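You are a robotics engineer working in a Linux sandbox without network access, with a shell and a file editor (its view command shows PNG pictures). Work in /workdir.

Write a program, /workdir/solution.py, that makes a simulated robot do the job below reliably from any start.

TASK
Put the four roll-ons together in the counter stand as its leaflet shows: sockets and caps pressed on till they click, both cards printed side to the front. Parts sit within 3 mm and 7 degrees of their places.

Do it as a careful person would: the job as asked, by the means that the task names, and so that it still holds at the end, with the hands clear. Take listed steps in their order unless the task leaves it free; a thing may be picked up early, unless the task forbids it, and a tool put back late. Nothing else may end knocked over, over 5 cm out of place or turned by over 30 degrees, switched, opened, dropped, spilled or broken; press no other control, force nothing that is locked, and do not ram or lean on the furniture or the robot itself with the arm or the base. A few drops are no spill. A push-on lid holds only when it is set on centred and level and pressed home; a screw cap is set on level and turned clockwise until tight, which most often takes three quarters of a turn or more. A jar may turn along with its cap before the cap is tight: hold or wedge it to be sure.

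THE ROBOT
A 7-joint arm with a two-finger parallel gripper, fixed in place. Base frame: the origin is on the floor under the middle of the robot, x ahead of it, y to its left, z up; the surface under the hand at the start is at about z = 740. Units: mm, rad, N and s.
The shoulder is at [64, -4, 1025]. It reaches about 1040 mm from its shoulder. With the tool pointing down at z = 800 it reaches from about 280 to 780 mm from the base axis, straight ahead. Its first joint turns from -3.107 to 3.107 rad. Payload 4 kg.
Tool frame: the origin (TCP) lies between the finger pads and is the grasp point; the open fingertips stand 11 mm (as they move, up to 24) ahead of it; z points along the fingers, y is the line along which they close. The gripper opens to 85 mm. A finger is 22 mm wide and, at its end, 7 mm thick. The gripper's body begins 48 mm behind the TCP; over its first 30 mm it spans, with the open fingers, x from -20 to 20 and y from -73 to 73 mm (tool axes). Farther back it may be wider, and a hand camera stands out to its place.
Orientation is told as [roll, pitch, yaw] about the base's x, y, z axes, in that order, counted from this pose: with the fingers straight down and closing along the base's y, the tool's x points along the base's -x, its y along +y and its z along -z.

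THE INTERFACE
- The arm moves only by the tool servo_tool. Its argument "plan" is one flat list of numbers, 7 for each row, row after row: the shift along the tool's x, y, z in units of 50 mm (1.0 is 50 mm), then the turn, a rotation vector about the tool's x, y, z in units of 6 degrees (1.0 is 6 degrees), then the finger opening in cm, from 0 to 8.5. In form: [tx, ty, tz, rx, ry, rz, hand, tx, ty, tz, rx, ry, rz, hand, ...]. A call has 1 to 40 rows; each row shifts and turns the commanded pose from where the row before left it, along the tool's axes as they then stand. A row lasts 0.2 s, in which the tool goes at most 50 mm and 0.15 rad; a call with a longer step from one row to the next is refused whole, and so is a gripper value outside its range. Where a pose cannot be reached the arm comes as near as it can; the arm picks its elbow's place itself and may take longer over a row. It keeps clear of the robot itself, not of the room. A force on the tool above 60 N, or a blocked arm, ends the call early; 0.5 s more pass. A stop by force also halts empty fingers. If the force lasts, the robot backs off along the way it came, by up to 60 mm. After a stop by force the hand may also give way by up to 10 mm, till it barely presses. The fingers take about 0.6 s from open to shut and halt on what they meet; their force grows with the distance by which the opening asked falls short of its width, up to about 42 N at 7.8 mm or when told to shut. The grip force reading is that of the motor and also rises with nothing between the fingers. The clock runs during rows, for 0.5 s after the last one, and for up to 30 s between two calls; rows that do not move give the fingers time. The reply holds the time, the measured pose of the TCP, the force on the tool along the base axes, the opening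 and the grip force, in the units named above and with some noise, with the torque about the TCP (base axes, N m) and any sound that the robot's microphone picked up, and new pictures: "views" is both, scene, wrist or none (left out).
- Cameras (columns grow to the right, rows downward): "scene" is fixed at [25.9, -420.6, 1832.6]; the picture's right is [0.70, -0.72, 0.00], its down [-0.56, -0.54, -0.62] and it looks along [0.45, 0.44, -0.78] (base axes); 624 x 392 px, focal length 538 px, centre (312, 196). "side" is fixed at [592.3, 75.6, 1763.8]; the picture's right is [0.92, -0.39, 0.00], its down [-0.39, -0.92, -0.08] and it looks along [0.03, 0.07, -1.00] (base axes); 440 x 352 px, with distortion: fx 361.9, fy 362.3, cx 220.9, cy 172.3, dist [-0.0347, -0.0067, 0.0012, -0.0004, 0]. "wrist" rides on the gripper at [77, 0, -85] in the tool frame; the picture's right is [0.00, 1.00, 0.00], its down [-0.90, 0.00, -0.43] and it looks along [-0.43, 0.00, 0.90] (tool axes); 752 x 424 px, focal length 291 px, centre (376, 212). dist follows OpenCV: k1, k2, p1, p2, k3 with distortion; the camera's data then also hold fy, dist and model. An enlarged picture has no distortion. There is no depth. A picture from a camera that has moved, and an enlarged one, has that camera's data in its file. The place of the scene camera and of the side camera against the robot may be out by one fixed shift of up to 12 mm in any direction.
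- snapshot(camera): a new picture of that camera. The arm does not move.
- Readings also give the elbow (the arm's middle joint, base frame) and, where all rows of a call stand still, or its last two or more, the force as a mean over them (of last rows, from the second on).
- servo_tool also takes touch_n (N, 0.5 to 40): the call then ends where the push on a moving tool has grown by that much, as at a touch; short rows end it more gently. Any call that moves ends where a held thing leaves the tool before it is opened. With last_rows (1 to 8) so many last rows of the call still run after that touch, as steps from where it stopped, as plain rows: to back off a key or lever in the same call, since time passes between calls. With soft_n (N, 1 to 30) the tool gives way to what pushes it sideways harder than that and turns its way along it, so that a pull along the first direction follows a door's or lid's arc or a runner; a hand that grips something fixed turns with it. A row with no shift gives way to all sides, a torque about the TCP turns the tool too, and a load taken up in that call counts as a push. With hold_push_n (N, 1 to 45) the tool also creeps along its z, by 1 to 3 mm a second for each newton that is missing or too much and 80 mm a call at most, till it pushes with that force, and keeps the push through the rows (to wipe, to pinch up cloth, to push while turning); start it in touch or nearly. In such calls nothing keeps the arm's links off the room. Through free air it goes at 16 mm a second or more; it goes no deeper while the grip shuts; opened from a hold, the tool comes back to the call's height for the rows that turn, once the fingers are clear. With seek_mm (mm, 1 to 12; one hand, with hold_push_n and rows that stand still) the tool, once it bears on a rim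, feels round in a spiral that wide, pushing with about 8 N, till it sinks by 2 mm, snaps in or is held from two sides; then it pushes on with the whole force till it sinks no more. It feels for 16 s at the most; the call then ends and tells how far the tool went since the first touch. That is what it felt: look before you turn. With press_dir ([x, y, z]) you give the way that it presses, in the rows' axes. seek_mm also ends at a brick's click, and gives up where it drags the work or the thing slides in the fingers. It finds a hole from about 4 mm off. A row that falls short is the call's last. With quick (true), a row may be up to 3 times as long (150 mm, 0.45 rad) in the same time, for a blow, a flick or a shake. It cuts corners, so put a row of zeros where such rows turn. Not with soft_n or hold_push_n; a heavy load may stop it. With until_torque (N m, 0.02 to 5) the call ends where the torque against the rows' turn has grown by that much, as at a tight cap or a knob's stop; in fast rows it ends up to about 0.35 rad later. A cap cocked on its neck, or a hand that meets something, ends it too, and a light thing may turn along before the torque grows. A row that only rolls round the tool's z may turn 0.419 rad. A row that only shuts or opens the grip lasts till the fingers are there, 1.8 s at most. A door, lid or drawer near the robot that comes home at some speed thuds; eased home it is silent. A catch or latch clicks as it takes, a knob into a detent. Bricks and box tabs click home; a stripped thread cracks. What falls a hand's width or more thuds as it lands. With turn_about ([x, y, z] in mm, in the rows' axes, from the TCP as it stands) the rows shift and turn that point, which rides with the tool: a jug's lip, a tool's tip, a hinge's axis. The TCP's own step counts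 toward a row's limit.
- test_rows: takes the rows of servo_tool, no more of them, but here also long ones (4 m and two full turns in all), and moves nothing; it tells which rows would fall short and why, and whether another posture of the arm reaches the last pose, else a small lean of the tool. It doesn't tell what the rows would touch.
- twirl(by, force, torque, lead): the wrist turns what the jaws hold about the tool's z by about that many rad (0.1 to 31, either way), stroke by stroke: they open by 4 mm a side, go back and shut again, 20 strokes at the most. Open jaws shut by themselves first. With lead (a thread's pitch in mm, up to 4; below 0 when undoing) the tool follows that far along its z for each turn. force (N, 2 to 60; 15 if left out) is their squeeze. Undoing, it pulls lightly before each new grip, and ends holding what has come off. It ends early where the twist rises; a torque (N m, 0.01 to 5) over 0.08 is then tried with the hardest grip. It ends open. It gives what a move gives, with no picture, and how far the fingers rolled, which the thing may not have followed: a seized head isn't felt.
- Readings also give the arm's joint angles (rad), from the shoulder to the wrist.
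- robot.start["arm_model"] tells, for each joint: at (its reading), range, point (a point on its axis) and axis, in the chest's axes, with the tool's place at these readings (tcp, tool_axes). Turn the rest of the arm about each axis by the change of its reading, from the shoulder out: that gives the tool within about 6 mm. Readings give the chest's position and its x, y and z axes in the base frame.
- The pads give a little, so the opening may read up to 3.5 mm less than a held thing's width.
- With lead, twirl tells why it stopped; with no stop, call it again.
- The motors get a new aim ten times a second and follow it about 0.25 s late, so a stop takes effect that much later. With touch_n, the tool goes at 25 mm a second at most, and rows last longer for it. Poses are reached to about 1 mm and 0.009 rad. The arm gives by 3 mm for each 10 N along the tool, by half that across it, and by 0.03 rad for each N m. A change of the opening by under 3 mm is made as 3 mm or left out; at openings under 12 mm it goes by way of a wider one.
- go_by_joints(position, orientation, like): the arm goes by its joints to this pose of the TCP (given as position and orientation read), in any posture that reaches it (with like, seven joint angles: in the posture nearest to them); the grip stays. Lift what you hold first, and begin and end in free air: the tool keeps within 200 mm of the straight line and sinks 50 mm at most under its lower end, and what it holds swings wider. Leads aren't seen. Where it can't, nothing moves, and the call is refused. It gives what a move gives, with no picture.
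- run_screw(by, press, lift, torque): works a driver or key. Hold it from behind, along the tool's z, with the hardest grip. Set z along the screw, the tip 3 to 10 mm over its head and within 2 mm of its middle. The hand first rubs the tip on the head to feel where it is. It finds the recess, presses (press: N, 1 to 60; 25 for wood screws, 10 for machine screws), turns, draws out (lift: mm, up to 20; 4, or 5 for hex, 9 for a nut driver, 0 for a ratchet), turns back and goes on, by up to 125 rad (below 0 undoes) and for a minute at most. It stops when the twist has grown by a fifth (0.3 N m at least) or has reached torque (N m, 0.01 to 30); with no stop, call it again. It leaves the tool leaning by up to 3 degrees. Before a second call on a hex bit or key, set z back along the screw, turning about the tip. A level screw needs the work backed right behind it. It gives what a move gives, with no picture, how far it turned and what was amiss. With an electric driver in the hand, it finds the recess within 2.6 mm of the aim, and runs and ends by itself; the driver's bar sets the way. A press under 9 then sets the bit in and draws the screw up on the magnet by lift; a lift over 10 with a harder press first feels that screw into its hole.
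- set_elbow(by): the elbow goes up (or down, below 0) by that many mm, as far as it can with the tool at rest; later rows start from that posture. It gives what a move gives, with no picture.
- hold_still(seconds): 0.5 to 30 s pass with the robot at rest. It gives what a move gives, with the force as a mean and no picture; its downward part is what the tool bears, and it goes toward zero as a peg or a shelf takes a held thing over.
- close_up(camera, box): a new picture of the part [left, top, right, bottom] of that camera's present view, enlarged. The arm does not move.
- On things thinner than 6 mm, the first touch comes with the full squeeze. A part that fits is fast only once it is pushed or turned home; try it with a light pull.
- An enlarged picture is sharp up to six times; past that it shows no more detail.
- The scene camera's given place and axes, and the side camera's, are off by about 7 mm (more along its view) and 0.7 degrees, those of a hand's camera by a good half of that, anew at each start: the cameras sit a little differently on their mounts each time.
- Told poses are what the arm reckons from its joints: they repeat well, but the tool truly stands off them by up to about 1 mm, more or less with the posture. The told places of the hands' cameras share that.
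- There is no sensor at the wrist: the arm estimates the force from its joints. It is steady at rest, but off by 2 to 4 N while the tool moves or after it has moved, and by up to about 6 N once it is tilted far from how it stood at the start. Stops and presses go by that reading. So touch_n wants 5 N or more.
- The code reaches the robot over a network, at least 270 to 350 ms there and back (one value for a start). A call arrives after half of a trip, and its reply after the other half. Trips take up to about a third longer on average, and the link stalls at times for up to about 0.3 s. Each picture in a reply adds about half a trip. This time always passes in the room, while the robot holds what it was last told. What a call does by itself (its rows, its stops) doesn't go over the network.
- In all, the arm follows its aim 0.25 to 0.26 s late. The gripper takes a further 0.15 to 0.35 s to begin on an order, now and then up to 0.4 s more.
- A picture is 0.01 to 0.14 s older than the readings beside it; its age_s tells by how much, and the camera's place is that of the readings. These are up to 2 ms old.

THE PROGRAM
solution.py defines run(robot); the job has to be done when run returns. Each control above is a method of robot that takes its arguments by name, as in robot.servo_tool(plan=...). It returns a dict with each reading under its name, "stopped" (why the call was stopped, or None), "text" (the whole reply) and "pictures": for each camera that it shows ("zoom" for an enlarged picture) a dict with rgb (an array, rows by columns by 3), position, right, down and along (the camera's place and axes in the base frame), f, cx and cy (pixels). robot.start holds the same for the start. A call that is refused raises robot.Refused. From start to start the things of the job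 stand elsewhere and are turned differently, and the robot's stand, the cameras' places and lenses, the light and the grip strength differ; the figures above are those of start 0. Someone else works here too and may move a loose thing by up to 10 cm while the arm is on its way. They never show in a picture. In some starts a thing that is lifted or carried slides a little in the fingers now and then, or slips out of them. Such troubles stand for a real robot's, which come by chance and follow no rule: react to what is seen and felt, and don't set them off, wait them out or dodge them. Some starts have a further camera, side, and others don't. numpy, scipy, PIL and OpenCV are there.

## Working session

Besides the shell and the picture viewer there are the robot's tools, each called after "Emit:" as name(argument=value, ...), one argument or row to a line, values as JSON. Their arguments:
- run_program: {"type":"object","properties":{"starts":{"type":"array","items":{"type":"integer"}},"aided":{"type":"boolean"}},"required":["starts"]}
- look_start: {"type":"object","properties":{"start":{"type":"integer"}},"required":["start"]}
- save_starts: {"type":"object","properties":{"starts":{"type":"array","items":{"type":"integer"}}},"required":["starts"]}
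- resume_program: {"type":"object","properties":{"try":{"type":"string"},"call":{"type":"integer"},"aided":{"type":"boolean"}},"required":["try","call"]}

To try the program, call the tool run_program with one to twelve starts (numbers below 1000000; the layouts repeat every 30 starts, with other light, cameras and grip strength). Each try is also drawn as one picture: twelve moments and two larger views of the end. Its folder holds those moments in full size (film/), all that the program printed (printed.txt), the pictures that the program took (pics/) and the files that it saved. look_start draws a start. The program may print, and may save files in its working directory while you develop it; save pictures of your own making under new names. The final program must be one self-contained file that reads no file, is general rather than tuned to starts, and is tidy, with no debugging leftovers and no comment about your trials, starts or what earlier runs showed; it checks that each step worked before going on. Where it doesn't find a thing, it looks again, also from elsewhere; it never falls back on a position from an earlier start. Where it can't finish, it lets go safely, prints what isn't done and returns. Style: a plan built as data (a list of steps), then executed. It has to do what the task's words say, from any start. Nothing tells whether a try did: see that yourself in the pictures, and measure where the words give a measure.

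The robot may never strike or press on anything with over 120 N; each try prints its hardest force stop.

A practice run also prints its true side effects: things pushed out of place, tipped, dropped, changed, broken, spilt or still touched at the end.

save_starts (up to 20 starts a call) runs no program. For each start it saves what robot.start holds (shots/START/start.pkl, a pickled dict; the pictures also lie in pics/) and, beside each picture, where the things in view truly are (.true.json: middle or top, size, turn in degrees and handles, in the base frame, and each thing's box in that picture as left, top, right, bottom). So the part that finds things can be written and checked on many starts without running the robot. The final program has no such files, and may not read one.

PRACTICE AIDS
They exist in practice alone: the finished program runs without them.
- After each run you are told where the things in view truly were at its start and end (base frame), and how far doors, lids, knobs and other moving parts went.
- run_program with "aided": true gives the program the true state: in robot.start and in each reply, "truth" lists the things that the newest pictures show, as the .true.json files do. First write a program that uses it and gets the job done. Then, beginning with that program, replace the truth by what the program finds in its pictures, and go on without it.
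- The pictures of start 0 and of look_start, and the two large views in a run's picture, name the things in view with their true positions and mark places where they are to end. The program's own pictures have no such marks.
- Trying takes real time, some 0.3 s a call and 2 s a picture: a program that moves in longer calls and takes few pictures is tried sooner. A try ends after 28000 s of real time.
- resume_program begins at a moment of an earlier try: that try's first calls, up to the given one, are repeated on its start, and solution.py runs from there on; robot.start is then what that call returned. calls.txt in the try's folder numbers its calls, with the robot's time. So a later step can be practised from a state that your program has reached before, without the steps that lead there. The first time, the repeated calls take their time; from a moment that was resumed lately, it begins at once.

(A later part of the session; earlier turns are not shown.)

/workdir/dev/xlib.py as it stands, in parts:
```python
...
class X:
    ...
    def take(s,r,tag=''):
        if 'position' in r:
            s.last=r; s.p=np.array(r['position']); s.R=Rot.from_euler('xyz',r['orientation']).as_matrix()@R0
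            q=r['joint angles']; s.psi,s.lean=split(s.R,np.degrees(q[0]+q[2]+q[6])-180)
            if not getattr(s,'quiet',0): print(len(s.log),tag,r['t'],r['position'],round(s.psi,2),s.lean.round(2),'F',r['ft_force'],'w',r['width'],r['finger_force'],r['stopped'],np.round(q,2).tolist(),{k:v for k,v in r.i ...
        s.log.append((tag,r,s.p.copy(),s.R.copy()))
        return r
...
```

Emit:
run_program(
  starts=[30,31,32,33,34,35,36,37,38,39],
  aided=true,
)

```text
start 30: the program ran to its end; ended at 14 s after 13 calls; force stops 0; side effects: none; picture: runs/006_start30/film.png
truly, at the start (base frame, mm): wooden counter stand middle [615.0, 120.0, 756.0], turned -90.0 degrees; green well plate middle [464.0, 150.0, 748.0], turned 65.0 degrees; green header card middle [678.0, 467.0, 810.0], turned 2.0 degrees; yellow ticket middle [544.0, 460.0, 768.0], turned 2.0 degrees; brown roll-on bottle middle [617.0, 369.0, 772.0], turned 122.0 degrees; white roller ball middle [510.0, -184.0, 752.0], turned 31.0 degrees; brown roll-on bottle middle [452.0, 400.0, 772.0], turned 119.0 degrees; white roller ball middle [771.0, -160.0, 752.0], turned -103.0 degrees; brown roll-on bottle middle [717.0, 382.0, 772.0], turned 1.0 degrees; white roller ball middle [712.0, 253.0, 752.0], turned -112.0 degrees; brown roll-on bottle middle [844.0, 378.0, 772.0], turned 86.0 degrees; white roller ball middle [724.0, 171.0, 752.0], turned -45.0 degrees; white ball socket middle [514.0, 373.0, 750.0], turned -82.0 degrees; orange cap middle [447.0, -140.0, 760.0], turned -120.0 degrees; white ball socket middle [534.0, 319.0, 750.0], turned 29.0 degrees; orange cap middle [569.0, -140.0, 760.0], turned -81.0 degrees
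truly, at the end (base frame, mm): wooden counter stand middle [615.0, 120.0, 756.0], turned -90.0 degrees; green well plate middle [464.0, 150.0, 748.0], turned 65.0 degrees; green header card middle [678.0, 467.0, 810.0], turned 2.0 degrees; yellow ticket middle [544.0, 460.0, 768.0], turned 2.0 degrees; brown roll-on bottle middle [617.0, 369.0, 772.0], turned 122.0 degrees; white roller ball middle [510.0, -184.0, 752.0], turned 31.0 degrees; brown roll-on bottle middle [452.0, 400.0, 772.0], turned 119.0 degrees; white roller ball middle [771.0, -160.0, 752.0], turned -103.0 degrees; brown roll-on bottle middle [717.0, 382.0, 772.0], turned 1.0 degrees; white roller ball middle [712.0, 253.0, 752.0], turned -112.0 degrees; brown roll-on bottle middle [844.0, 378.0, 772.0], turned 86.0 degrees; white roller ball middle [724.0, 171.0, 752.0], turned -45.0 degrees; white ball socket middle [514.0, 373.0, 750.0], turned -82.0 degrees; orange cap middle [447.0, -140.0, 760.0], turned -120.0 degrees; white ball socket middle [534.0, 319.0, 750.0], turned 29.0 degrees; orange cap middle [569.0, -140.0, 760.0], turned -81.0 degrees
0 start 0.0 [458.9, 34.0, 1065.2] -359.94 [0.11 0.11] F [0.0, 0.0, 0.0] w 85.3 0.1 None [-0.77, 0.73, -1.65, 1.52, 0.73, 1.66, 2.31]

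start 31: the program ran to its end; ended at 34 s after 13 calls; force stops 0; side effects: none; picture: runs/006_start31/film.png
truly, at the start (base frame, mm): wooden counter stand middle [583.0, 68.0, 756.0], turned -92.0 degrees; green well plate middle [366.0, 21.0, 748.0], turned 35.0 degrees; green header card middle [596.0, 439.0, 810.0], turned -3.0 degrees; yellow ticket middle [462.0, 444.0, 768.0], turned -3.0 degrees; brown roll-on bottle middle [710.0, 81.0, 772.0], turned -133.0 degrees; white roller ball middle [355.0, -157.0, 752.0], turned -152.0 degrees; brown roll-on bottle middle [406.0, 351.0, 772.0], turned 71.0 degrees; white roller ball middle [684.0, -18.0, 752.0], turned 97.0 degrees; brown roll-on bottle middle [413.0, 271.0, 772.0], turned 2.0 degrees; white roller ball middle [705.0, -232.0, 752.0], turned -123.0 degrees; brown roll-on bottle middle [498.0, 362.0, 772.0], turned 135.0 degrees; white roller ball middle [707.0, 197.0, 752.0], turned 129.0 degrees; white ball socket middle [406.0, 190.0, 750.0], turned -67.0 degrees; orange cap middle [458.0, -207.0, 760.0], turned -100.0 degrees; white ball socket middle [474.0, 205.0, 750.0], turned 86.0 degrees; orange cap middle [565.0, -218.0, 760.0], turned -67.0 degrees
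truly, at the end (base frame, mm): wooden counter stand middle [583.0, 68.0, 756.0], turned -92.0 degrees; green well plate middle [366.0, 21.0, 748.0], turned 35.0 degrees; green header card middle [596.0, 439.0, 810.0], turned -3.0 degrees; yellow ticket middle [462.0, 444.0, 768.0], turned -3.0 degrees; brown roll-on bottle middle [710.0, 81.0, 772.0], turned -133.0 degrees; white roller ball middle [355.0, -157.0, 752.0], turned -152.0 degrees; brown roll-on bottle middle [406.0, 351.0, 772.0], turned 71.0 degrees; white roller ball middle [684.0, -18.0, 752.0], turned 97.0 degrees; brown roll-on bottle middle [413.0, 271.0, 772.0], turned 2.0 degrees; white roller ball middle [705.0, -232.0, 752.0], turned -123.0 degrees; brown roll-on bottle middle [498.0, 362.0, 772.0], turned 135.0 degrees; white roller ball middle [707.0, 197.0, 752.0], turned 129.0 degrees; white ball socket middle [406.0, 190.0, 750.0], turned -67.0 degrees; orange cap middle [458.0, -207.0, 760.0], turned -100.0 degrees; white ball socket middle [474.0, 205.0, 750.0], turned 86.0 degrees; orange cap middle [565.0, -218.0, 760.0], turned -67.0 degrees
0 start 0.0 [410.0, 176.5, 999.0] 0.0 [0. 0.] F [0.0, 0.0, 0.0] w 85.2 0.1 None [-0.04, 0.32, -0.67, 1.71, 0.21, 1.18, 2.46]

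start 32: the program ran to its end; ended at 33 s after 13 calls; force stops 0; side effects: none; picture: runs/006_start32/film.png
truly, at the start (base frame, mm): wooden counter stand middle [610.0, 39.0, 756.0], turned -88.0 degrees; green well plate middle [374.0, -32.0, 748.0], turned -8.0 degrees; green header card middle [604.0, 379.0, 810.0], turned -1.0 degrees; yellow ticket middle [470.0, 379.0, 768.0], turned -1.0 degrees; brown roll-on bottle middle [529.0, 280.0, 772.0], turned 163.0 degrees; white roller ball middle [434.0, -272.0, 752.0], turned -19.0 degrees; brown roll-on bottle middle [441.0, 90.0, 772.0], turned 139.0 degrees; white roller ball middle [484.0, -115.0, 752.0], turned 169.0 degrees; brown roll-on bottle middle [719.0, 123.0, 772.0], turned -96.0 degrees; white roller ball middle [712.0, -13.0, 752.0], turned -136.0 degrees; brown roll-on bottle middle [786.0, 269.0, 772.0], turned -117.0 degrees; white roller ball middle [796.0, -288.0, 752.0], turned -164.0 degrees; white ball socket middle [507.0, 220.0, 750.0], turned -97.0 degrees; orange cap middle [494.0, -250.0, 760.0], turned -99.0 degrees; white ball socket middle [590.0, 233.0, 750.0], turned -95.0 degrees; orange cap middle [571.0, -292.0, 760.0], turned -77.0 degrees
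truly, at the end (base frame, mm): wooden counter stand middle [610.0, 39.0, 756.0], turned -88.0 degrees; green well plate middle [374.0, -32.0, 748.0], turned -8.0 degrees; green header card middle [604.0, 379.0, 810.0], turned -1.0 degrees; yellow ticket middle [470.0, 379.0, 768.0], turned -1.0 degrees; brown roll-on bottle middle [529.0, 280.0, 772.0], turned 163.0 degrees; white roller ball middle [434.0, -272.0, 752.0], turned -19.0 degrees; brown roll-on bottle middle [441.0, 90.0, 772.0], turned 139.0 degrees; white roller ball middle [484.0, -115.0, 752.0], turned 169.0 degrees; brown roll-on bottle middle [719.0, 123.0, 772.0], turned -96.0 degrees; white roller ball middle [712.0, -13.0, 752.0], turned -136.0 degrees; brown roll-on bottle middle [786.0, 269.0, 772.0], turned -117.0 degrees; white roller ball middle [796.0, -288.0, 752.0], turned -164.0 degrees; white ball socket middle [507.0, 220.0, 750.0], turned -97.0 degrees; orange cap middle [494.0, -250.0, 760.0], turned -99.0 degrees; white ball socket middle [590.0, 233.0, 750.0], turned -95.0 degrees; orange cap middle [571.0, -292.0, 760.0], turned -77.0 degrees
0 start 0.0 [543.4, -11.1, 996.1] 0.0 [0. 0.] F [0.0, 0.0, 0.0] w 85.1 0.2 None [-0.56, 0.62, -0.94, 1.41, 0.5, 1.36, 2.75]

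start 33: the program ran to its end; ended at 35 s after 13 calls; force stops 0; side effects: none; picture: runs/006_start33/film.png
truly, at the start (base frame, mm): wooden counter stand middle [602.0, -13.0, 756.0], turned -92.0 degrees; green well plate middle [370.0, -50.0, 748.0], turned -31.0 degrees; green header card middle [653.0, 302.0, 810.0], turned 1.0 degrees; yellow ticket middle [519.0, 297.0, 768.0], turned 1.0 degrees; brown roll-on bottle middle [407.0, 144.0, 772.0], turned -98.0 degrees; white roller ball middle [488.0, -395.0, 752.0], turned -163.0 degrees; brown roll-on bottle middle [715.0, -52.0, 772.0], turned -28.0 degrees; white roller ball middle [422.0, -335.0, 752.0], turned -88.0 degrees; brown roll-on bottle middle [708.0, 224.0, 772.0], turned 15.0 degrees; white roller ball middle [757.0, -338.0, 752.0], turned 120.0 degrees; brown roll-on bottle middle [702.0, 83.0, 772.0], turned -164.0 degrees; white roller ball middle [367.0, -203.0, 752.0], turned 115.0 degrees; white ball socket middle [575.0, 233.0, 750.0], turned -55.0 degrees; orange cap middle [477.0, -277.0, 760.0], turned -77.0 degrees; white ball socket middle [448.0, 84.0, 750.0], turned 4.0 degrees; orange cap middle [549.0, -309.0, 760.0], turned -102.0 degrees
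truly, at the end (base frame, mm): wooden counter stand middle [602.0, -13.0, 756.0], turned -92.0 degrees; green well plate middle [370.0, -50.0, 748.0], turned -31.0 degrees; green header card middle [653.0, 302.0, 810.0], turned 1.0 degrees; yellow ticket middle [519.0, 297.0, 768.0], turned 1.0 degrees; brown roll-on bottle middle [407.0, 144.0, 772.0], turned -98.0 degrees; white roller ball middle [488.0, -395.0, 752.0], turned -163.0 degrees; brown roll-on bottle middle [715.0, -52.0, 772.0], turned -28.0 degrees; white roller ball middle [422.0, -335.0, 752.0], turned -88.0 degrees; brown roll-on bottle middle [708.0, 224.0, 772.0], turned 15.0 degrees; white roller ball middle [757.0, -338.0, 752.0], turned 120.0 degrees; brown roll-on bottle middle [702.0, 83.0, 772.0], turned -164.0 degrees; white roller ball middle [367.0, -203.0, 752.0], turned 115.0 degrees; white ball socket middle [575.0, 233.0, 750.0], turned -55.0 degrees; orange cap middle [477.0, -277.0, 760.0], turned -77.0 degrees; white ball socket middle [448.0, 84.0, 750.0], turned 4.0 degrees; orange cap middle [549.0, -309.0, 760.0], turned -102.0 degrees
0 start 0.0 [248.1, 282.6, 1029.3] 0.11 [0.11 0.  ] F [0.0, 0.0, 0.0] w 85.2 0.1 None [0.96, 0.1, -0.03, 1.81, 0.0, 1.23, 2.16]

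start 34: the program ran to its end; ended at 34 s after 13 calls; force stops 0; side effects: none; picture: runs/006_start34/film.png
truly, at the start (base frame, mm): wooden counter stand middle [615.0, 70.0, 756.0], turned -90.0 degrees; green well plate middle [377.0, 129.0, 748.0], turned 166.0 degrees; green header card middle [738.0, 454.0, 810.0], turned -1.0 degrees; yellow ticket middle [604.0, 454.0, 768.0], turned -1.0 degrees; brown roll-on bottle middle [716.0, 191.0, 772.0], turned -85.0 degrees; white roller ball middle [498.0, -23.0, 752.0], turned 107.0 degrees; brown roll-on bottle middle [413.0, 361.0, 772.0], turned 42.0 degrees; white roller ball middle [730.0, -103.0, 759.0], turned -58.0 degrees; brown roll-on bottle middle [722.0, -20.0, 772.0], turned -76.0 degrees; white roller ball middle [469.0, -322.0, 752.0], turned -80.0 degrees; brown roll-on bottle middle [502.0, 340.0, 772.0], turned 8.0 degrees; white roller ball middle [424.0, 29.0, 752.0], turned -107.0 degrees; white ball socket middle [566.0, 318.0, 750.0], turned -117.0 degrees; orange cap middle [421.0, -140.0, 760.0], turned -17.0 degrees; white ball socket middle [500.0, 285.0, 750.0], turned -74.0 degrees; orange cap middle [509.0, -179.0, 760.0], turned -100.0 degrees
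truly, at the end (base frame, mm): wooden counter stand middle [615.0, 70.0, 756.0], turned -90.0 degrees; green well plate middle [377.0, 129.0, 748.0], turned 166.0 degrees; green header card middle [738.0, 454.0, 810.0], turned -1.0 degrees; yellow ticket middle [604.0, 454.0, 768.0], turned -1.0 degrees; brown roll-on bottle middle [716.0, 191.0, 772.0], turned -85.0 degrees; white roller ball middle [498.0, -23.0, 752.0], turned 107.0 degrees; brown roll-on bottle middle [413.0, 361.0, 772.0], turned 42.0 degrees; white roller ball middle [730.0, -103.0, 759.0], turned -58.0 degrees; brown roll-on bottle middle [722.0, -20.0, 772.0], turned -76.0 degrees; white roller ball middle [469.0, -322.0, 752.0], turned -80.0 degrees; brown roll-on bottle middle [502.0, 340.0, 772.0], turned 8.0 degrees; white roller ball middle [424.0, 29.0, 752.0], turned -107.0 degrees; white ball socket middle [566.0, 318.0, 750.0], turned -117.0 degrees; orange cap middle [421.0, -140.0, 760.0], turned -17.0 degrees; white ball socket middle [500.0, 285.0, 750.0], turned -74.0 degrees; orange cap middle [509.0, -179.0, 760.0], turned -100.0 degrees
0 start 0.0 [428.4, 260.4, 1064.0] 0.06 [0. 0.] F [0.0, 0.0, 0.0] w 85.1 0.1 None [0.44, 0.35, -0.25, 1.38, 0.09, 1.42, 2.45]

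start 35: the program ran to its end; ended at 34 s after 13 calls; force stops 0; side effects: none; picture: runs/006_start35/film.png
truly, at the start (base frame, mm): wooden counter stand middle [615.0, -30.0, 756.0], turned -90.0 degrees; green well plate middle [367.0, 8.0, 748.0], turned 58.0 degrees; green header card middle [694.0, 274.0, 810.0], turned -10.0 degrees; yellow ticket middle [562.0, 294.0, 768.0], turned -10.0 degrees; brown roll-on bottle middle [454.0, 268.0, 772.0], turned -5.0 degrees; white roller ball middle [719.0, -178.0, 752.0], turned -121.0 degrees; brown roll-on bottle middle [499.0, 11.0, 772.0], turned -156.0 degrees; white roller ball middle [705.0, -131.0, 752.0], turned -61.0 degrees; brown roll-on bottle middle [730.0, 106.0, 772.0], turned -108.0 degrees; white roller ball middle [710.0, -312.0, 752.0], turned 83.0 degrees; brown roll-on bottle middle [734.0, -72.0, 772.0], turned 168.0 degrees; white roller ball middle [521.0, -151.0, 752.0], turned -51.0 degrees; white ball socket middle [518.0, 110.0, 750.0], turned -109.0 degrees; orange cap middle [476.0, -295.0, 760.0], turned -107.0 degrees; white ball socket middle [514.0, 172.0, 750.0], turned -92.0 degrees; orange cap middle [547.0, -315.0, 760.0], turned -93.0 degrees
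truly, at the end (base frame, mm): wooden counter stand middle [615.0, -30.0, 756.0], turned -90.0 degrees; green well plate middle [367.0, 8.0, 748.0], turned 58.0 degrees; green header card middle [694.0, 274.0, 810.0], turned -10.0 degrees; yellow ticket middle [562.0, 294.0, 768.0], turned -10.0 degrees; brown roll-on bottle middle [454.0, 268.0, 772.0], turned -5.0 degrees; white roller ball middle [719.0, -178.0, 752.0], turned -121.0 degrees; brown roll-on bottle middle [499.0, 11.0, 772.0], turned -156.0 degrees; white roller ball middle [705.0, -131.0, 752.0], turned -61.0 degrees; brown roll-on bottle middle [730.0, 106.0, 772.0], turned -108.0 degrees; white roller ball middle [710.0, -312.0, 752.0], turned 83.0 degrees; brown roll-on bottle middle [734.0, -72.0, 772.0], turned 168.0 degrees; white roller ball middle [521.0, -151.0, 752.0], turned -51.0 degrees; white ball socket middle [518.0, 110.0, 750.0], turned -109.0 degrees; orange cap middle [476.0, -295.0, 760.0], turned -107.0 degrees; white ball socket middle [514.0, 172.0, 750.0], turned -92.0 degrees; orange cap middle [547.0, -315.0, 760.0], turned -93.0 degrees
0 start 0.0 [531.7, -19.6, 999.6] 0.0 [0.   0.11] F [0.0, 0.0, 0.0] w 85.1 0.1 None [-0.67, 0.69, -1.16, 1.44, 0.63, 1.42, 2.65]

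start 36: the program ran to its end; ended at 33 s after 13 calls; force stops 0; side effects: none; picture: runs/006_start36/film.png
truly, at the start (base frame, mm): wooden counter stand middle [654.0, 170.0, 756.0], turned -80.0 degrees; green well plate middle [512.0, 203.0, 748.0], turned -88.0 degrees; green header card middle [654.0, 549.0, 810.0], turned -2.0 degrees; yellow ticket middle [520.0, 552.0, 768.0], turned -2.0 degrees; brown roll-on bottle middle [407.0, 369.0, 772.0], turned -153.0 degrees; white roller ball middle [392.0, -45.0, 752.0], turned 161.0 degrees; brown roll-on bottle middle [552.0, 434.0, 772.0], turned 162.0 degrees; white roller ball middle [724.0, -83.0, 752.0], turned 61.0 degrees; brown roll-on bottle middle [417.0, 296.0, 772.0], turned 54.0 degrees; white roller ball middle [401.0, 30.0, 752.0], turned -35.0 degrees; brown roll-on bottle middle [652.0, 466.0, 772.0], turned -180.0 degrees; white roller ball middle [357.0, -97.0, 752.0], turned -49.0 degrees; white ball socket middle [478.0, 378.0, 750.0], turned -102.0 degrees; orange cap middle [502.0, -83.0, 760.0], turned -106.0 degrees; white ball socket middle [576.0, 367.0, 750.0], turned -102.0 degrees; orange cap middle [585.0, -113.0, 760.0], turned -73.0 degrees
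truly, at the end (base frame, mm): wooden counter stand middle [654.0, 170.0, 756.0], turned -80.0 degrees; green well plate middle [512.0, 203.0, 748.0], turned -88.0 degrees; green header card middle [654.0, 549.0, 810.0], turned -2.0 degrees; yellow ticket middle [520.0, 552.0, 768.0], turned -2.0 degrees; brown roll-on bottle middle [407.0, 369.0, 772.0], turned -153.0 degrees; white roller ball middle [392.0, -45.0, 752.0], turned 161.0 degrees; brown roll-on bottle middle [552.0, 434.0, 772.0], turned 162.0 degrees; white roller ball middle [724.0, -83.0, 752.0], turned 61.0 degrees; brown roll-on bottle middle [417.0, 296.0, 772.0], turned 54.0 degrees; white roller ball middle [401.0, 30.0, 752.0], turned -35.0 degrees; brown roll-on bottle middle [652.0, 466.0, 772.0], turned -180.0 degrees; white roller ball middle [357.0, -97.0, 752.0], turned -49.0 degrees; white ball socket middle [478.0, 378.0, 750.0], turned -102.0 degrees; orange cap middle [502.0, -83.0, 760.0], turned -106.0 degrees; white ball socket middle [576.0, 367.0, 750.0], turned -102.0 degrees; orange cap middle [585.0, -113.0, 760.0], turned -73.0 degrees
0 start 0.0 [539.8, -64.2, 993.8] -359.89 [0. 0.] F [0.0, 0.0, 0.0] w 85.0 0.0 None [0.31, 0.52, 0.73, 1.46, -0.35, 1.3, -2.7]

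start 37: the program ran to its end; ended at 34 s after 13 calls; force stops 0; side effects: none; picture: runs/006_start37/film.png
truly, at the start (base frame, mm): wooden counter stand middle [600.0, 44.0, 756.0], turned -92.0 degrees; green well plate middle [495.0, 70.0, 748.0], turned -90.0 degrees; green header card middle [743.0, 432.0, 810.0], turned -7.0 degrees; yellow ticket middle [610.0, 446.0, 768.0], turned -7.0 degrees; brown roll-on bottle middle [366.0, 242.0, 772.0], turned 108.0 degrees; white roller ball middle [365.0, 45.0, 752.0], turned -56.0 degrees; brown roll-on bottle middle [362.0, 112.0, 772.0], turned -86.0 degrees; white roller ball middle [705.0, 28.0, 752.0], turned -111.0 degrees; brown roll-on bottle middle [934.0, 275.0, 772.0], turned 76.0 degrees; white roller ball middle [583.0, -210.0, 752.0], turned 75.0 degrees; brown roll-on bottle middle [703.0, 102.0, 772.0], turned 67.0 degrees; white roller ball middle [814.0, -296.0, 752.0], turned 174.0 degrees; white ball socket middle [471.0, 234.0, 750.0], turned -114.0 degrees; orange cap middle [416.0, -102.0, 760.0], turned -108.0 degrees; white ball socket middle [590.0, 263.0, 750.0], turned -76.0 degrees; orange cap middle [503.0, -226.0, 760.0], turned -77.0 degrees
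truly, at the end (base frame, mm): wooden counter stand middle [600.0, 44.0, 756.0], turned -92.0 degrees; green well plate middle [495.0, 70.0, 748.0], turned -90.0 degrees; green header card middle [743.0, 432.0, 810.0], turned -7.0 degrees; yellow ticket middle [610.0, 446.0, 768.0], turned -7.0 degrees; brown roll-on bottle middle [366.0, 242.0, 772.0], turned 108.0 degrees; white roller ball middle [365.0, 45.0, 752.0], turned -56.0 degrees; brown roll-on bottle middle [362.0, 112.0, 772.0], turned -86.0 degrees; white roller ball middle [705.0, 28.0, 752.0], turned -111.0 degrees; brown roll-on bottle middle [934.0, 275.0, 772.0], turned 76.0 degrees; white roller ball middle [583.0, -210.0, 752.0], turned 75.0 degrees; brown roll-on bottle middle [703.0, 102.0, 772.0], turned 67.0 degrees; white roller ball middle [814.0, -296.0, 752.0], turned 174.0 degrees; white ball socket middle [471.0, 234.0, 750.0], turned -114.0 degrees; orange cap middle [416.0, -102.0, 760.0], turned -108.0 degrees; white ball socket middle [590.0, 263.0, 750.0], turned -76.0 degrees; orange cap middle [503.0, -226.0, 760.0], turned -77.0 degrees
0 start 0.0 [501.8, -209.9, 1045.8] -360.17 [-0.   -0.11] F [0.0, 0.0, 0.0] w 85.2 0.0 None [-0.08, 0.47, 0.61, 1.31, -0.26, 1.44, -2.48]

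start 38: the program ran to its end; ended at 34 s after 13 calls; force stops 0; side effects: none; picture: runs/006_start38/film.png
truly, at the start (base frame, mm): wooden counter stand middle [615.0, 170.0, 756.0], turned -90.0 degrees; green well plate middle [425.0, 71.0, 748.0], turned 91.0 degrees; green header card middle [606.0, 525.0, 810.0], turned -2.0 degrees; yellow ticket middle [472.0, 528.0, 768.0], turned -2.0 degrees; brown roll-on bottle middle [424.0, 422.0, 772.0], turned 56.0 degrees; white roller ball middle [337.0, 173.0, 752.0], turned 60.0 degrees; brown roll-on bottle middle [397.0, 358.0, 772.0], turned 2.0 degrees; white roller ball middle [461.0, -157.0, 752.0], turned 127.0 degrees; brown roll-on bottle middle [492.0, 437.0, 772.0], turned 160.0 degrees; white roller ball middle [733.0, 235.0, 752.0], turned 63.0 degrees; brown roll-on bottle middle [496.0, 118.0, 772.0], turned -109.0 degrees; white roller ball middle [495.0, 12.0, 752.0], turned -120.0 degrees; white ball socket middle [469.0, 331.0, 750.0], turned 109.0 degrees; orange cap middle [398.0, -97.0, 760.0], turned -81.0 degrees; white ball socket middle [525.0, 326.0, 750.0], turned -95.0 degrees; orange cap middle [557.0, -89.0, 760.0], turned -119.0 degrees
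truly, at the end (base frame, mm): wooden counter stand middle [615.0, 170.0, 756.0], turned -90.0 degrees; green well plate middle [425.0, 71.0, 748.0], turned 91.0 degrees; green header card middle [606.0, 525.0, 810.0], turned -2.0 degrees; yellow ticket middle [472.0, 528.0, 768.0], turned -2.0 degrees; brown roll-on bottle middle [424.0, 422.0, 772.0], turned 56.0 degrees; white roller ball middle [337.0, 173.0, 752.0], turned 60.0 degrees; brown roll-on bottle middle [397.0, 358.0, 772.0], turned 2.0 degrees; white roller ball middle [461.0, -157.0, 752.0], turned 127.0 degrees; brown roll-on bottle middle [492.0, 437.0, 772.0], turned 160.0 degrees; white roller ball middle [733.0, 235.0, 752.0], turned 63.0 degrees; brown roll-on bottle middle [496.0, 118.0, 772.0], turned -109.0 degrees; white roller ball middle [495.0, 12.0, 752.0], turned -120.0 degrees; white ball socket middle [469.0, 331.0, 750.0], turned 109.0 degrees; orange cap middle [398.0, -97.0, 760.0], turned -81.0 degrees; white ball socket middle [525.0, 326.0, 750.0], turned -95.0 degrees; orange cap middle [557.0, -89.0, 760.0], turned -119.0 degrees
0 start 0.0 [404.5, 149.2, 1073.8] 0.11 [0. 0.] F [0.0, 0.0, 0.0] w 85.2 0.1 None [-0.35, 0.29, -1.0, 1.57, 0.24, 1.42, 2.48]

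start 39: the program ran to its end; ended at 35 s after 13 calls; force stops 0; side effects: none; picture: runs/006_start39/film.png
truly, at the start (base frame, mm): wooden counter stand middle [615.0, 71.0, 756.0], turned -89.0 degrees; green well plate middle [502.0, 78.0, 748.0], turned 87.0 degrees; green header card middle [643.0, 406.0, 810.0], turned 2.0 degrees; yellow ticket middle [510.0, 398.0, 768.0], turned 2.0 degrees; brown roll-on bottle middle [376.0, 267.0, 772.0], turned 85.0 degrees; white roller ball middle [407.0, -251.0, 752.0], turned 84.0 degrees; brown roll-on bottle middle [390.0, 139.0, 772.0], turned -137.0 degrees; white roller ball middle [563.0, -106.0, 752.0], turned -140.0 degrees; brown roll-on bottle middle [633.0, 333.0, 772.0], turned 17.0 degrees; white roller ball middle [720.0, -83.0, 752.0], turned -15.0 degrees; brown roll-on bottle middle [658.0, 470.0, 772.0], turned -180.0 degrees; white roller ball middle [726.0, 115.0, 752.0], turned -19.0 degrees; white ball socket middle [554.0, 326.0, 750.0], turned -82.0 degrees; orange cap middle [425.0, -196.0, 760.0], turned -75.0 degrees; white ball socket middle [513.0, 258.0, 750.0], turned 18.0 degrees; orange cap middle [581.0, -229.0, 760.0], turned -79.0 degrees
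truly, at the end (base frame, mm): wooden counter stand middle [615.0, 71.0, 756.0], turned -89.0 degrees; green well plate middle [502.0, 78.0, 748.0], turned 87.0 degrees; green header card middle [643.0, 406.0, 810.0], turned 2.0 degrees; yellow ticket middle [510.0, 398.0, 768.0], turned 2.0 degrees; brown roll-on bottle middle [376.0, 267.0, 772.0], turned 85.0 degrees; white roller ball middle [407.0, -251.0, 752.0], turned 84.0 degrees; brown roll-on bottle middle [390.0, 139.0, 772.0], turned -137.0 degrees; white roller ball middle [563.0, -106.0, 752.0], turned -140.0 degrees; brown roll-on bottle middle [633.0, 333.0, 772.0], turned 17.0 degrees; white roller ball middle [720.0, -83.0, 752.0], turned -15.0 degrees; brown roll-on bottle middle [658.0, 470.0, 772.0], turned -180.0 degrees; white roller ball middle [726.0, 115.0, 752.0], turned -19.0 degrees; white ball socket middle [554.0, 326.0, 750.0], turned -82.0 degrees; orange cap middle [425.0, -196.0, 760.0], turned -75.0 degrees; white ball socket middle [513.0, 258.0, 750.0], turned 18.0 degrees; orange cap middle [581.0, -229.0, 760.0], turned -79.0 degrees
0 start 0.0 [410.7, 273.2, 1018.8] 0.0 [0. 0.] F [0.0, 0.0, 0.0] w 85.3 0.1 None [0.46, 0.37, -0.28, 1.51, 0.1, 1.28, 2.39]
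```

```bash
cd /workdir; python3 - <<'E'
import pickle,numpy as np
for s in (30,32,35):
    for tag,r,p,R in pickle.load(open(f'runs/006_start{s}/log.pkl','rb')):
        if 'joint angles' in r: print(s,tag,np.round(r['position']),np.round(r['joint angles'],2),np.round(r['elbow']),[ (k,v) for k,v in r.items() if 'reach' in k])
E
sed -i 's/split(s.R,np.degrees(q\[0\]+q\[2\]+q\[6\])-180)/split(s.R,np.degrees(np.arctan2(s.p[1],s.p[0]-60)+q[6])-180)/' dev/xlib.py
```

```text
30 start [ 459.   34. 1065.] [-0.77  0.73 -1.65  1.52  0.73  1.66  2.31] [ 251. -200. 1342.] []
30 go [ 480.   37. 1066.] [-0.6   1.13 -2.18  1.61  1.2   2.05  3.06] [ 365. -225. 1209.] [('out of reach, approached as far as the arm can', 'row 10 (row 10: joint 6, 7 at its end (1 is at the shoulder); short by 3.0 mm and 0.122 rad)')]
30 survey [ 480.   36. 1066.] [-0.6   1.13 -2.19  1.61  1.2   2.05  3.07] [ 364. -226. 1209.] [('out of reach, approached as far as the arm can', 'row 1 (row 1: joint 6, 7 at its end (1 is at the shoulder); short by 12.0 mm and 0.122 rad)')]
30 survey [ 479.   36. 1065.] [-0.6   1.13 -2.18  1.62  1.2   2.05  3.06] [ 364. -225. 1209.] [('out of reach, approached as far as the arm can', 'row 1 (row 1: joint 6, 7 at its end (1 is at the shoulder); short by 16.0 mm and 0.122 rad)')]
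30 survey [ 479.   38. 1065.] [-0.59  1.13 -2.18  1.62  1.2   2.05  3.07] [ 365. -224. 1209.] [('out of reach, approached as far as the arm can', 'row 1 (row 1: joint 6, 7 at its end (1 is at the shoulder); short by 21.0 mm and 0.122 rad)')]
30 survey [ 477.   42. 1064.] [-0.58  1.14 -2.2   1.64  1.21  2.05  3.06] [ 369. -221. 1207.] [('out of reach, approached as far as the arm can', 'row 1 (row 1: joint 6, 7 at its end (1 is at the shoulder); short by 15.0 mm and 0.105 rad)')]
30 cal [ 477.   43. 1063.] [-0.58  1.14 -2.19  1.64  1.21  2.05  3.06] [ 369. -220. 1207.] [('out of reach, approached as far as the arm can', 'row 1 (row 1: joint 6, 7 at its end (1 is at the shoulder); short by 8.0 mm and 0.122 rad)')]
30 cal [ 477.   45. 1061.] [-0.58  1.14 -2.2   1.66  1.22  2.04  3.06] [ 369. -222. 1205.] [('out of reach, approached as far as the arm can', 'row 1 (row 1: joint 6, 7 at its end (1 is at the shoulder); short by 12.0 mm and 0.122 rad)')]
30 cal [ 480.   49. 1053.] [-0.56  1.16 -2.19  1.66  1.23  2.05  3.06] [ 378. -217. 1196.] [('out of reach, approached as far as the arm can', 'row 1 (row 1: joint 6, 7 at its end (1 is at the shoulder); short by 28.0 mm and 0.052 rad)')]
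32 start [543. -11. 996.] [-0.56  0.62 -0.94  1.41  0.5   1.36  2.75] [ 261. -135. 1369.] []
32 go [ 520.   40. 1070.] [-0.23  0.09 -0.37  1.79  0.12  0.84 -0.2 ] [  93.  -14. 1444.] []
32 survey [ 400. -230. 1050.] [-0.72  0.04  0.12  1.9  -0.41  0.94  1.05] [  70.  -16. 1445.] []
32 survey [ 660. -231. 1049.] [-0.44  0.53  0.02  1.22 -0.24  1.    0.56] [ 251.  -97. 1387.] []
32 survey [ 661.  269. 1050.] [ 0.58  0.58  0.12  1.14  0.16  1.04 -0.55] [ 256.  123. 1376.] []
32 survey [ 400.  270. 1051.] [ 0.98  0.11  0.08  1.82  0.4   0.97 -1.09] [  91.   36. 1443.] []
32 cal [609.  38. 897.] [-0.18  0.74 -0.45  1.33  0.33  1.14  1.26] [ 338.  -56. 1336.] []
32 cal [560.  40. 871.] [ 0.27  0.46  0.18  2.3  -0.   -0.3  -0.12] [ 244.   45. 1401.] []
32 cal [609.  39. 900.] [ 0.37  0.73  0.55  1.36 -0.4   1.16 -1.34] [ 326.   96. 1336.] []
35 start [ 532.  -20. 1000.] [-0.67  0.69 -1.16  1.44  0.63  1.42  2.65] [ 260. -171. 1353.] []
35 go [ 520.   40. 1069.] [-0.38  0.1  -0.55  1.78  0.16  0.84 -0.23] [  96.  -21. 1444.] []
35 survey [ 399. -300. 1050.] [-1.09  0.17 -0.15  1.75 -0.39  0.99  1.12] [  88.  -66. 1439.] []
35 survey [ 660. -299. 1050.] [-0.63  0.63 -0.12  1.06 -0.17  1.09  0.59] [ 256. -149. 1366.] []
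35 survey [ 658.  199. 1049.] [ 0.39  0.5  -0.01  1.28  0.21  0.97 -0.48] [ 247.   72. 1395.] []
35 survey [ 400.  199. 1049.] [ 0.67 -0.01 -0.09  1.96  0.39  0.9  -0.96] [  61.   -6. 1446.] []
35 cal [614. -29. 899.] [-0.28  0.75 -0.43  1.3   0.32  1.16  1.39] [ 332.  -86. 1334.] []
35 cal [565. -30. 870.] [-0.28  0.49 -0.23  2.29 -0.08 -0.33  0.21] [ 248.  -61. 1396.] []
35 cal [615. -30. 900.] [ 0.26  0.75  0.58  1.33 -0.42  1.18 -1.21] [ 342.   67. 1330.] []
```

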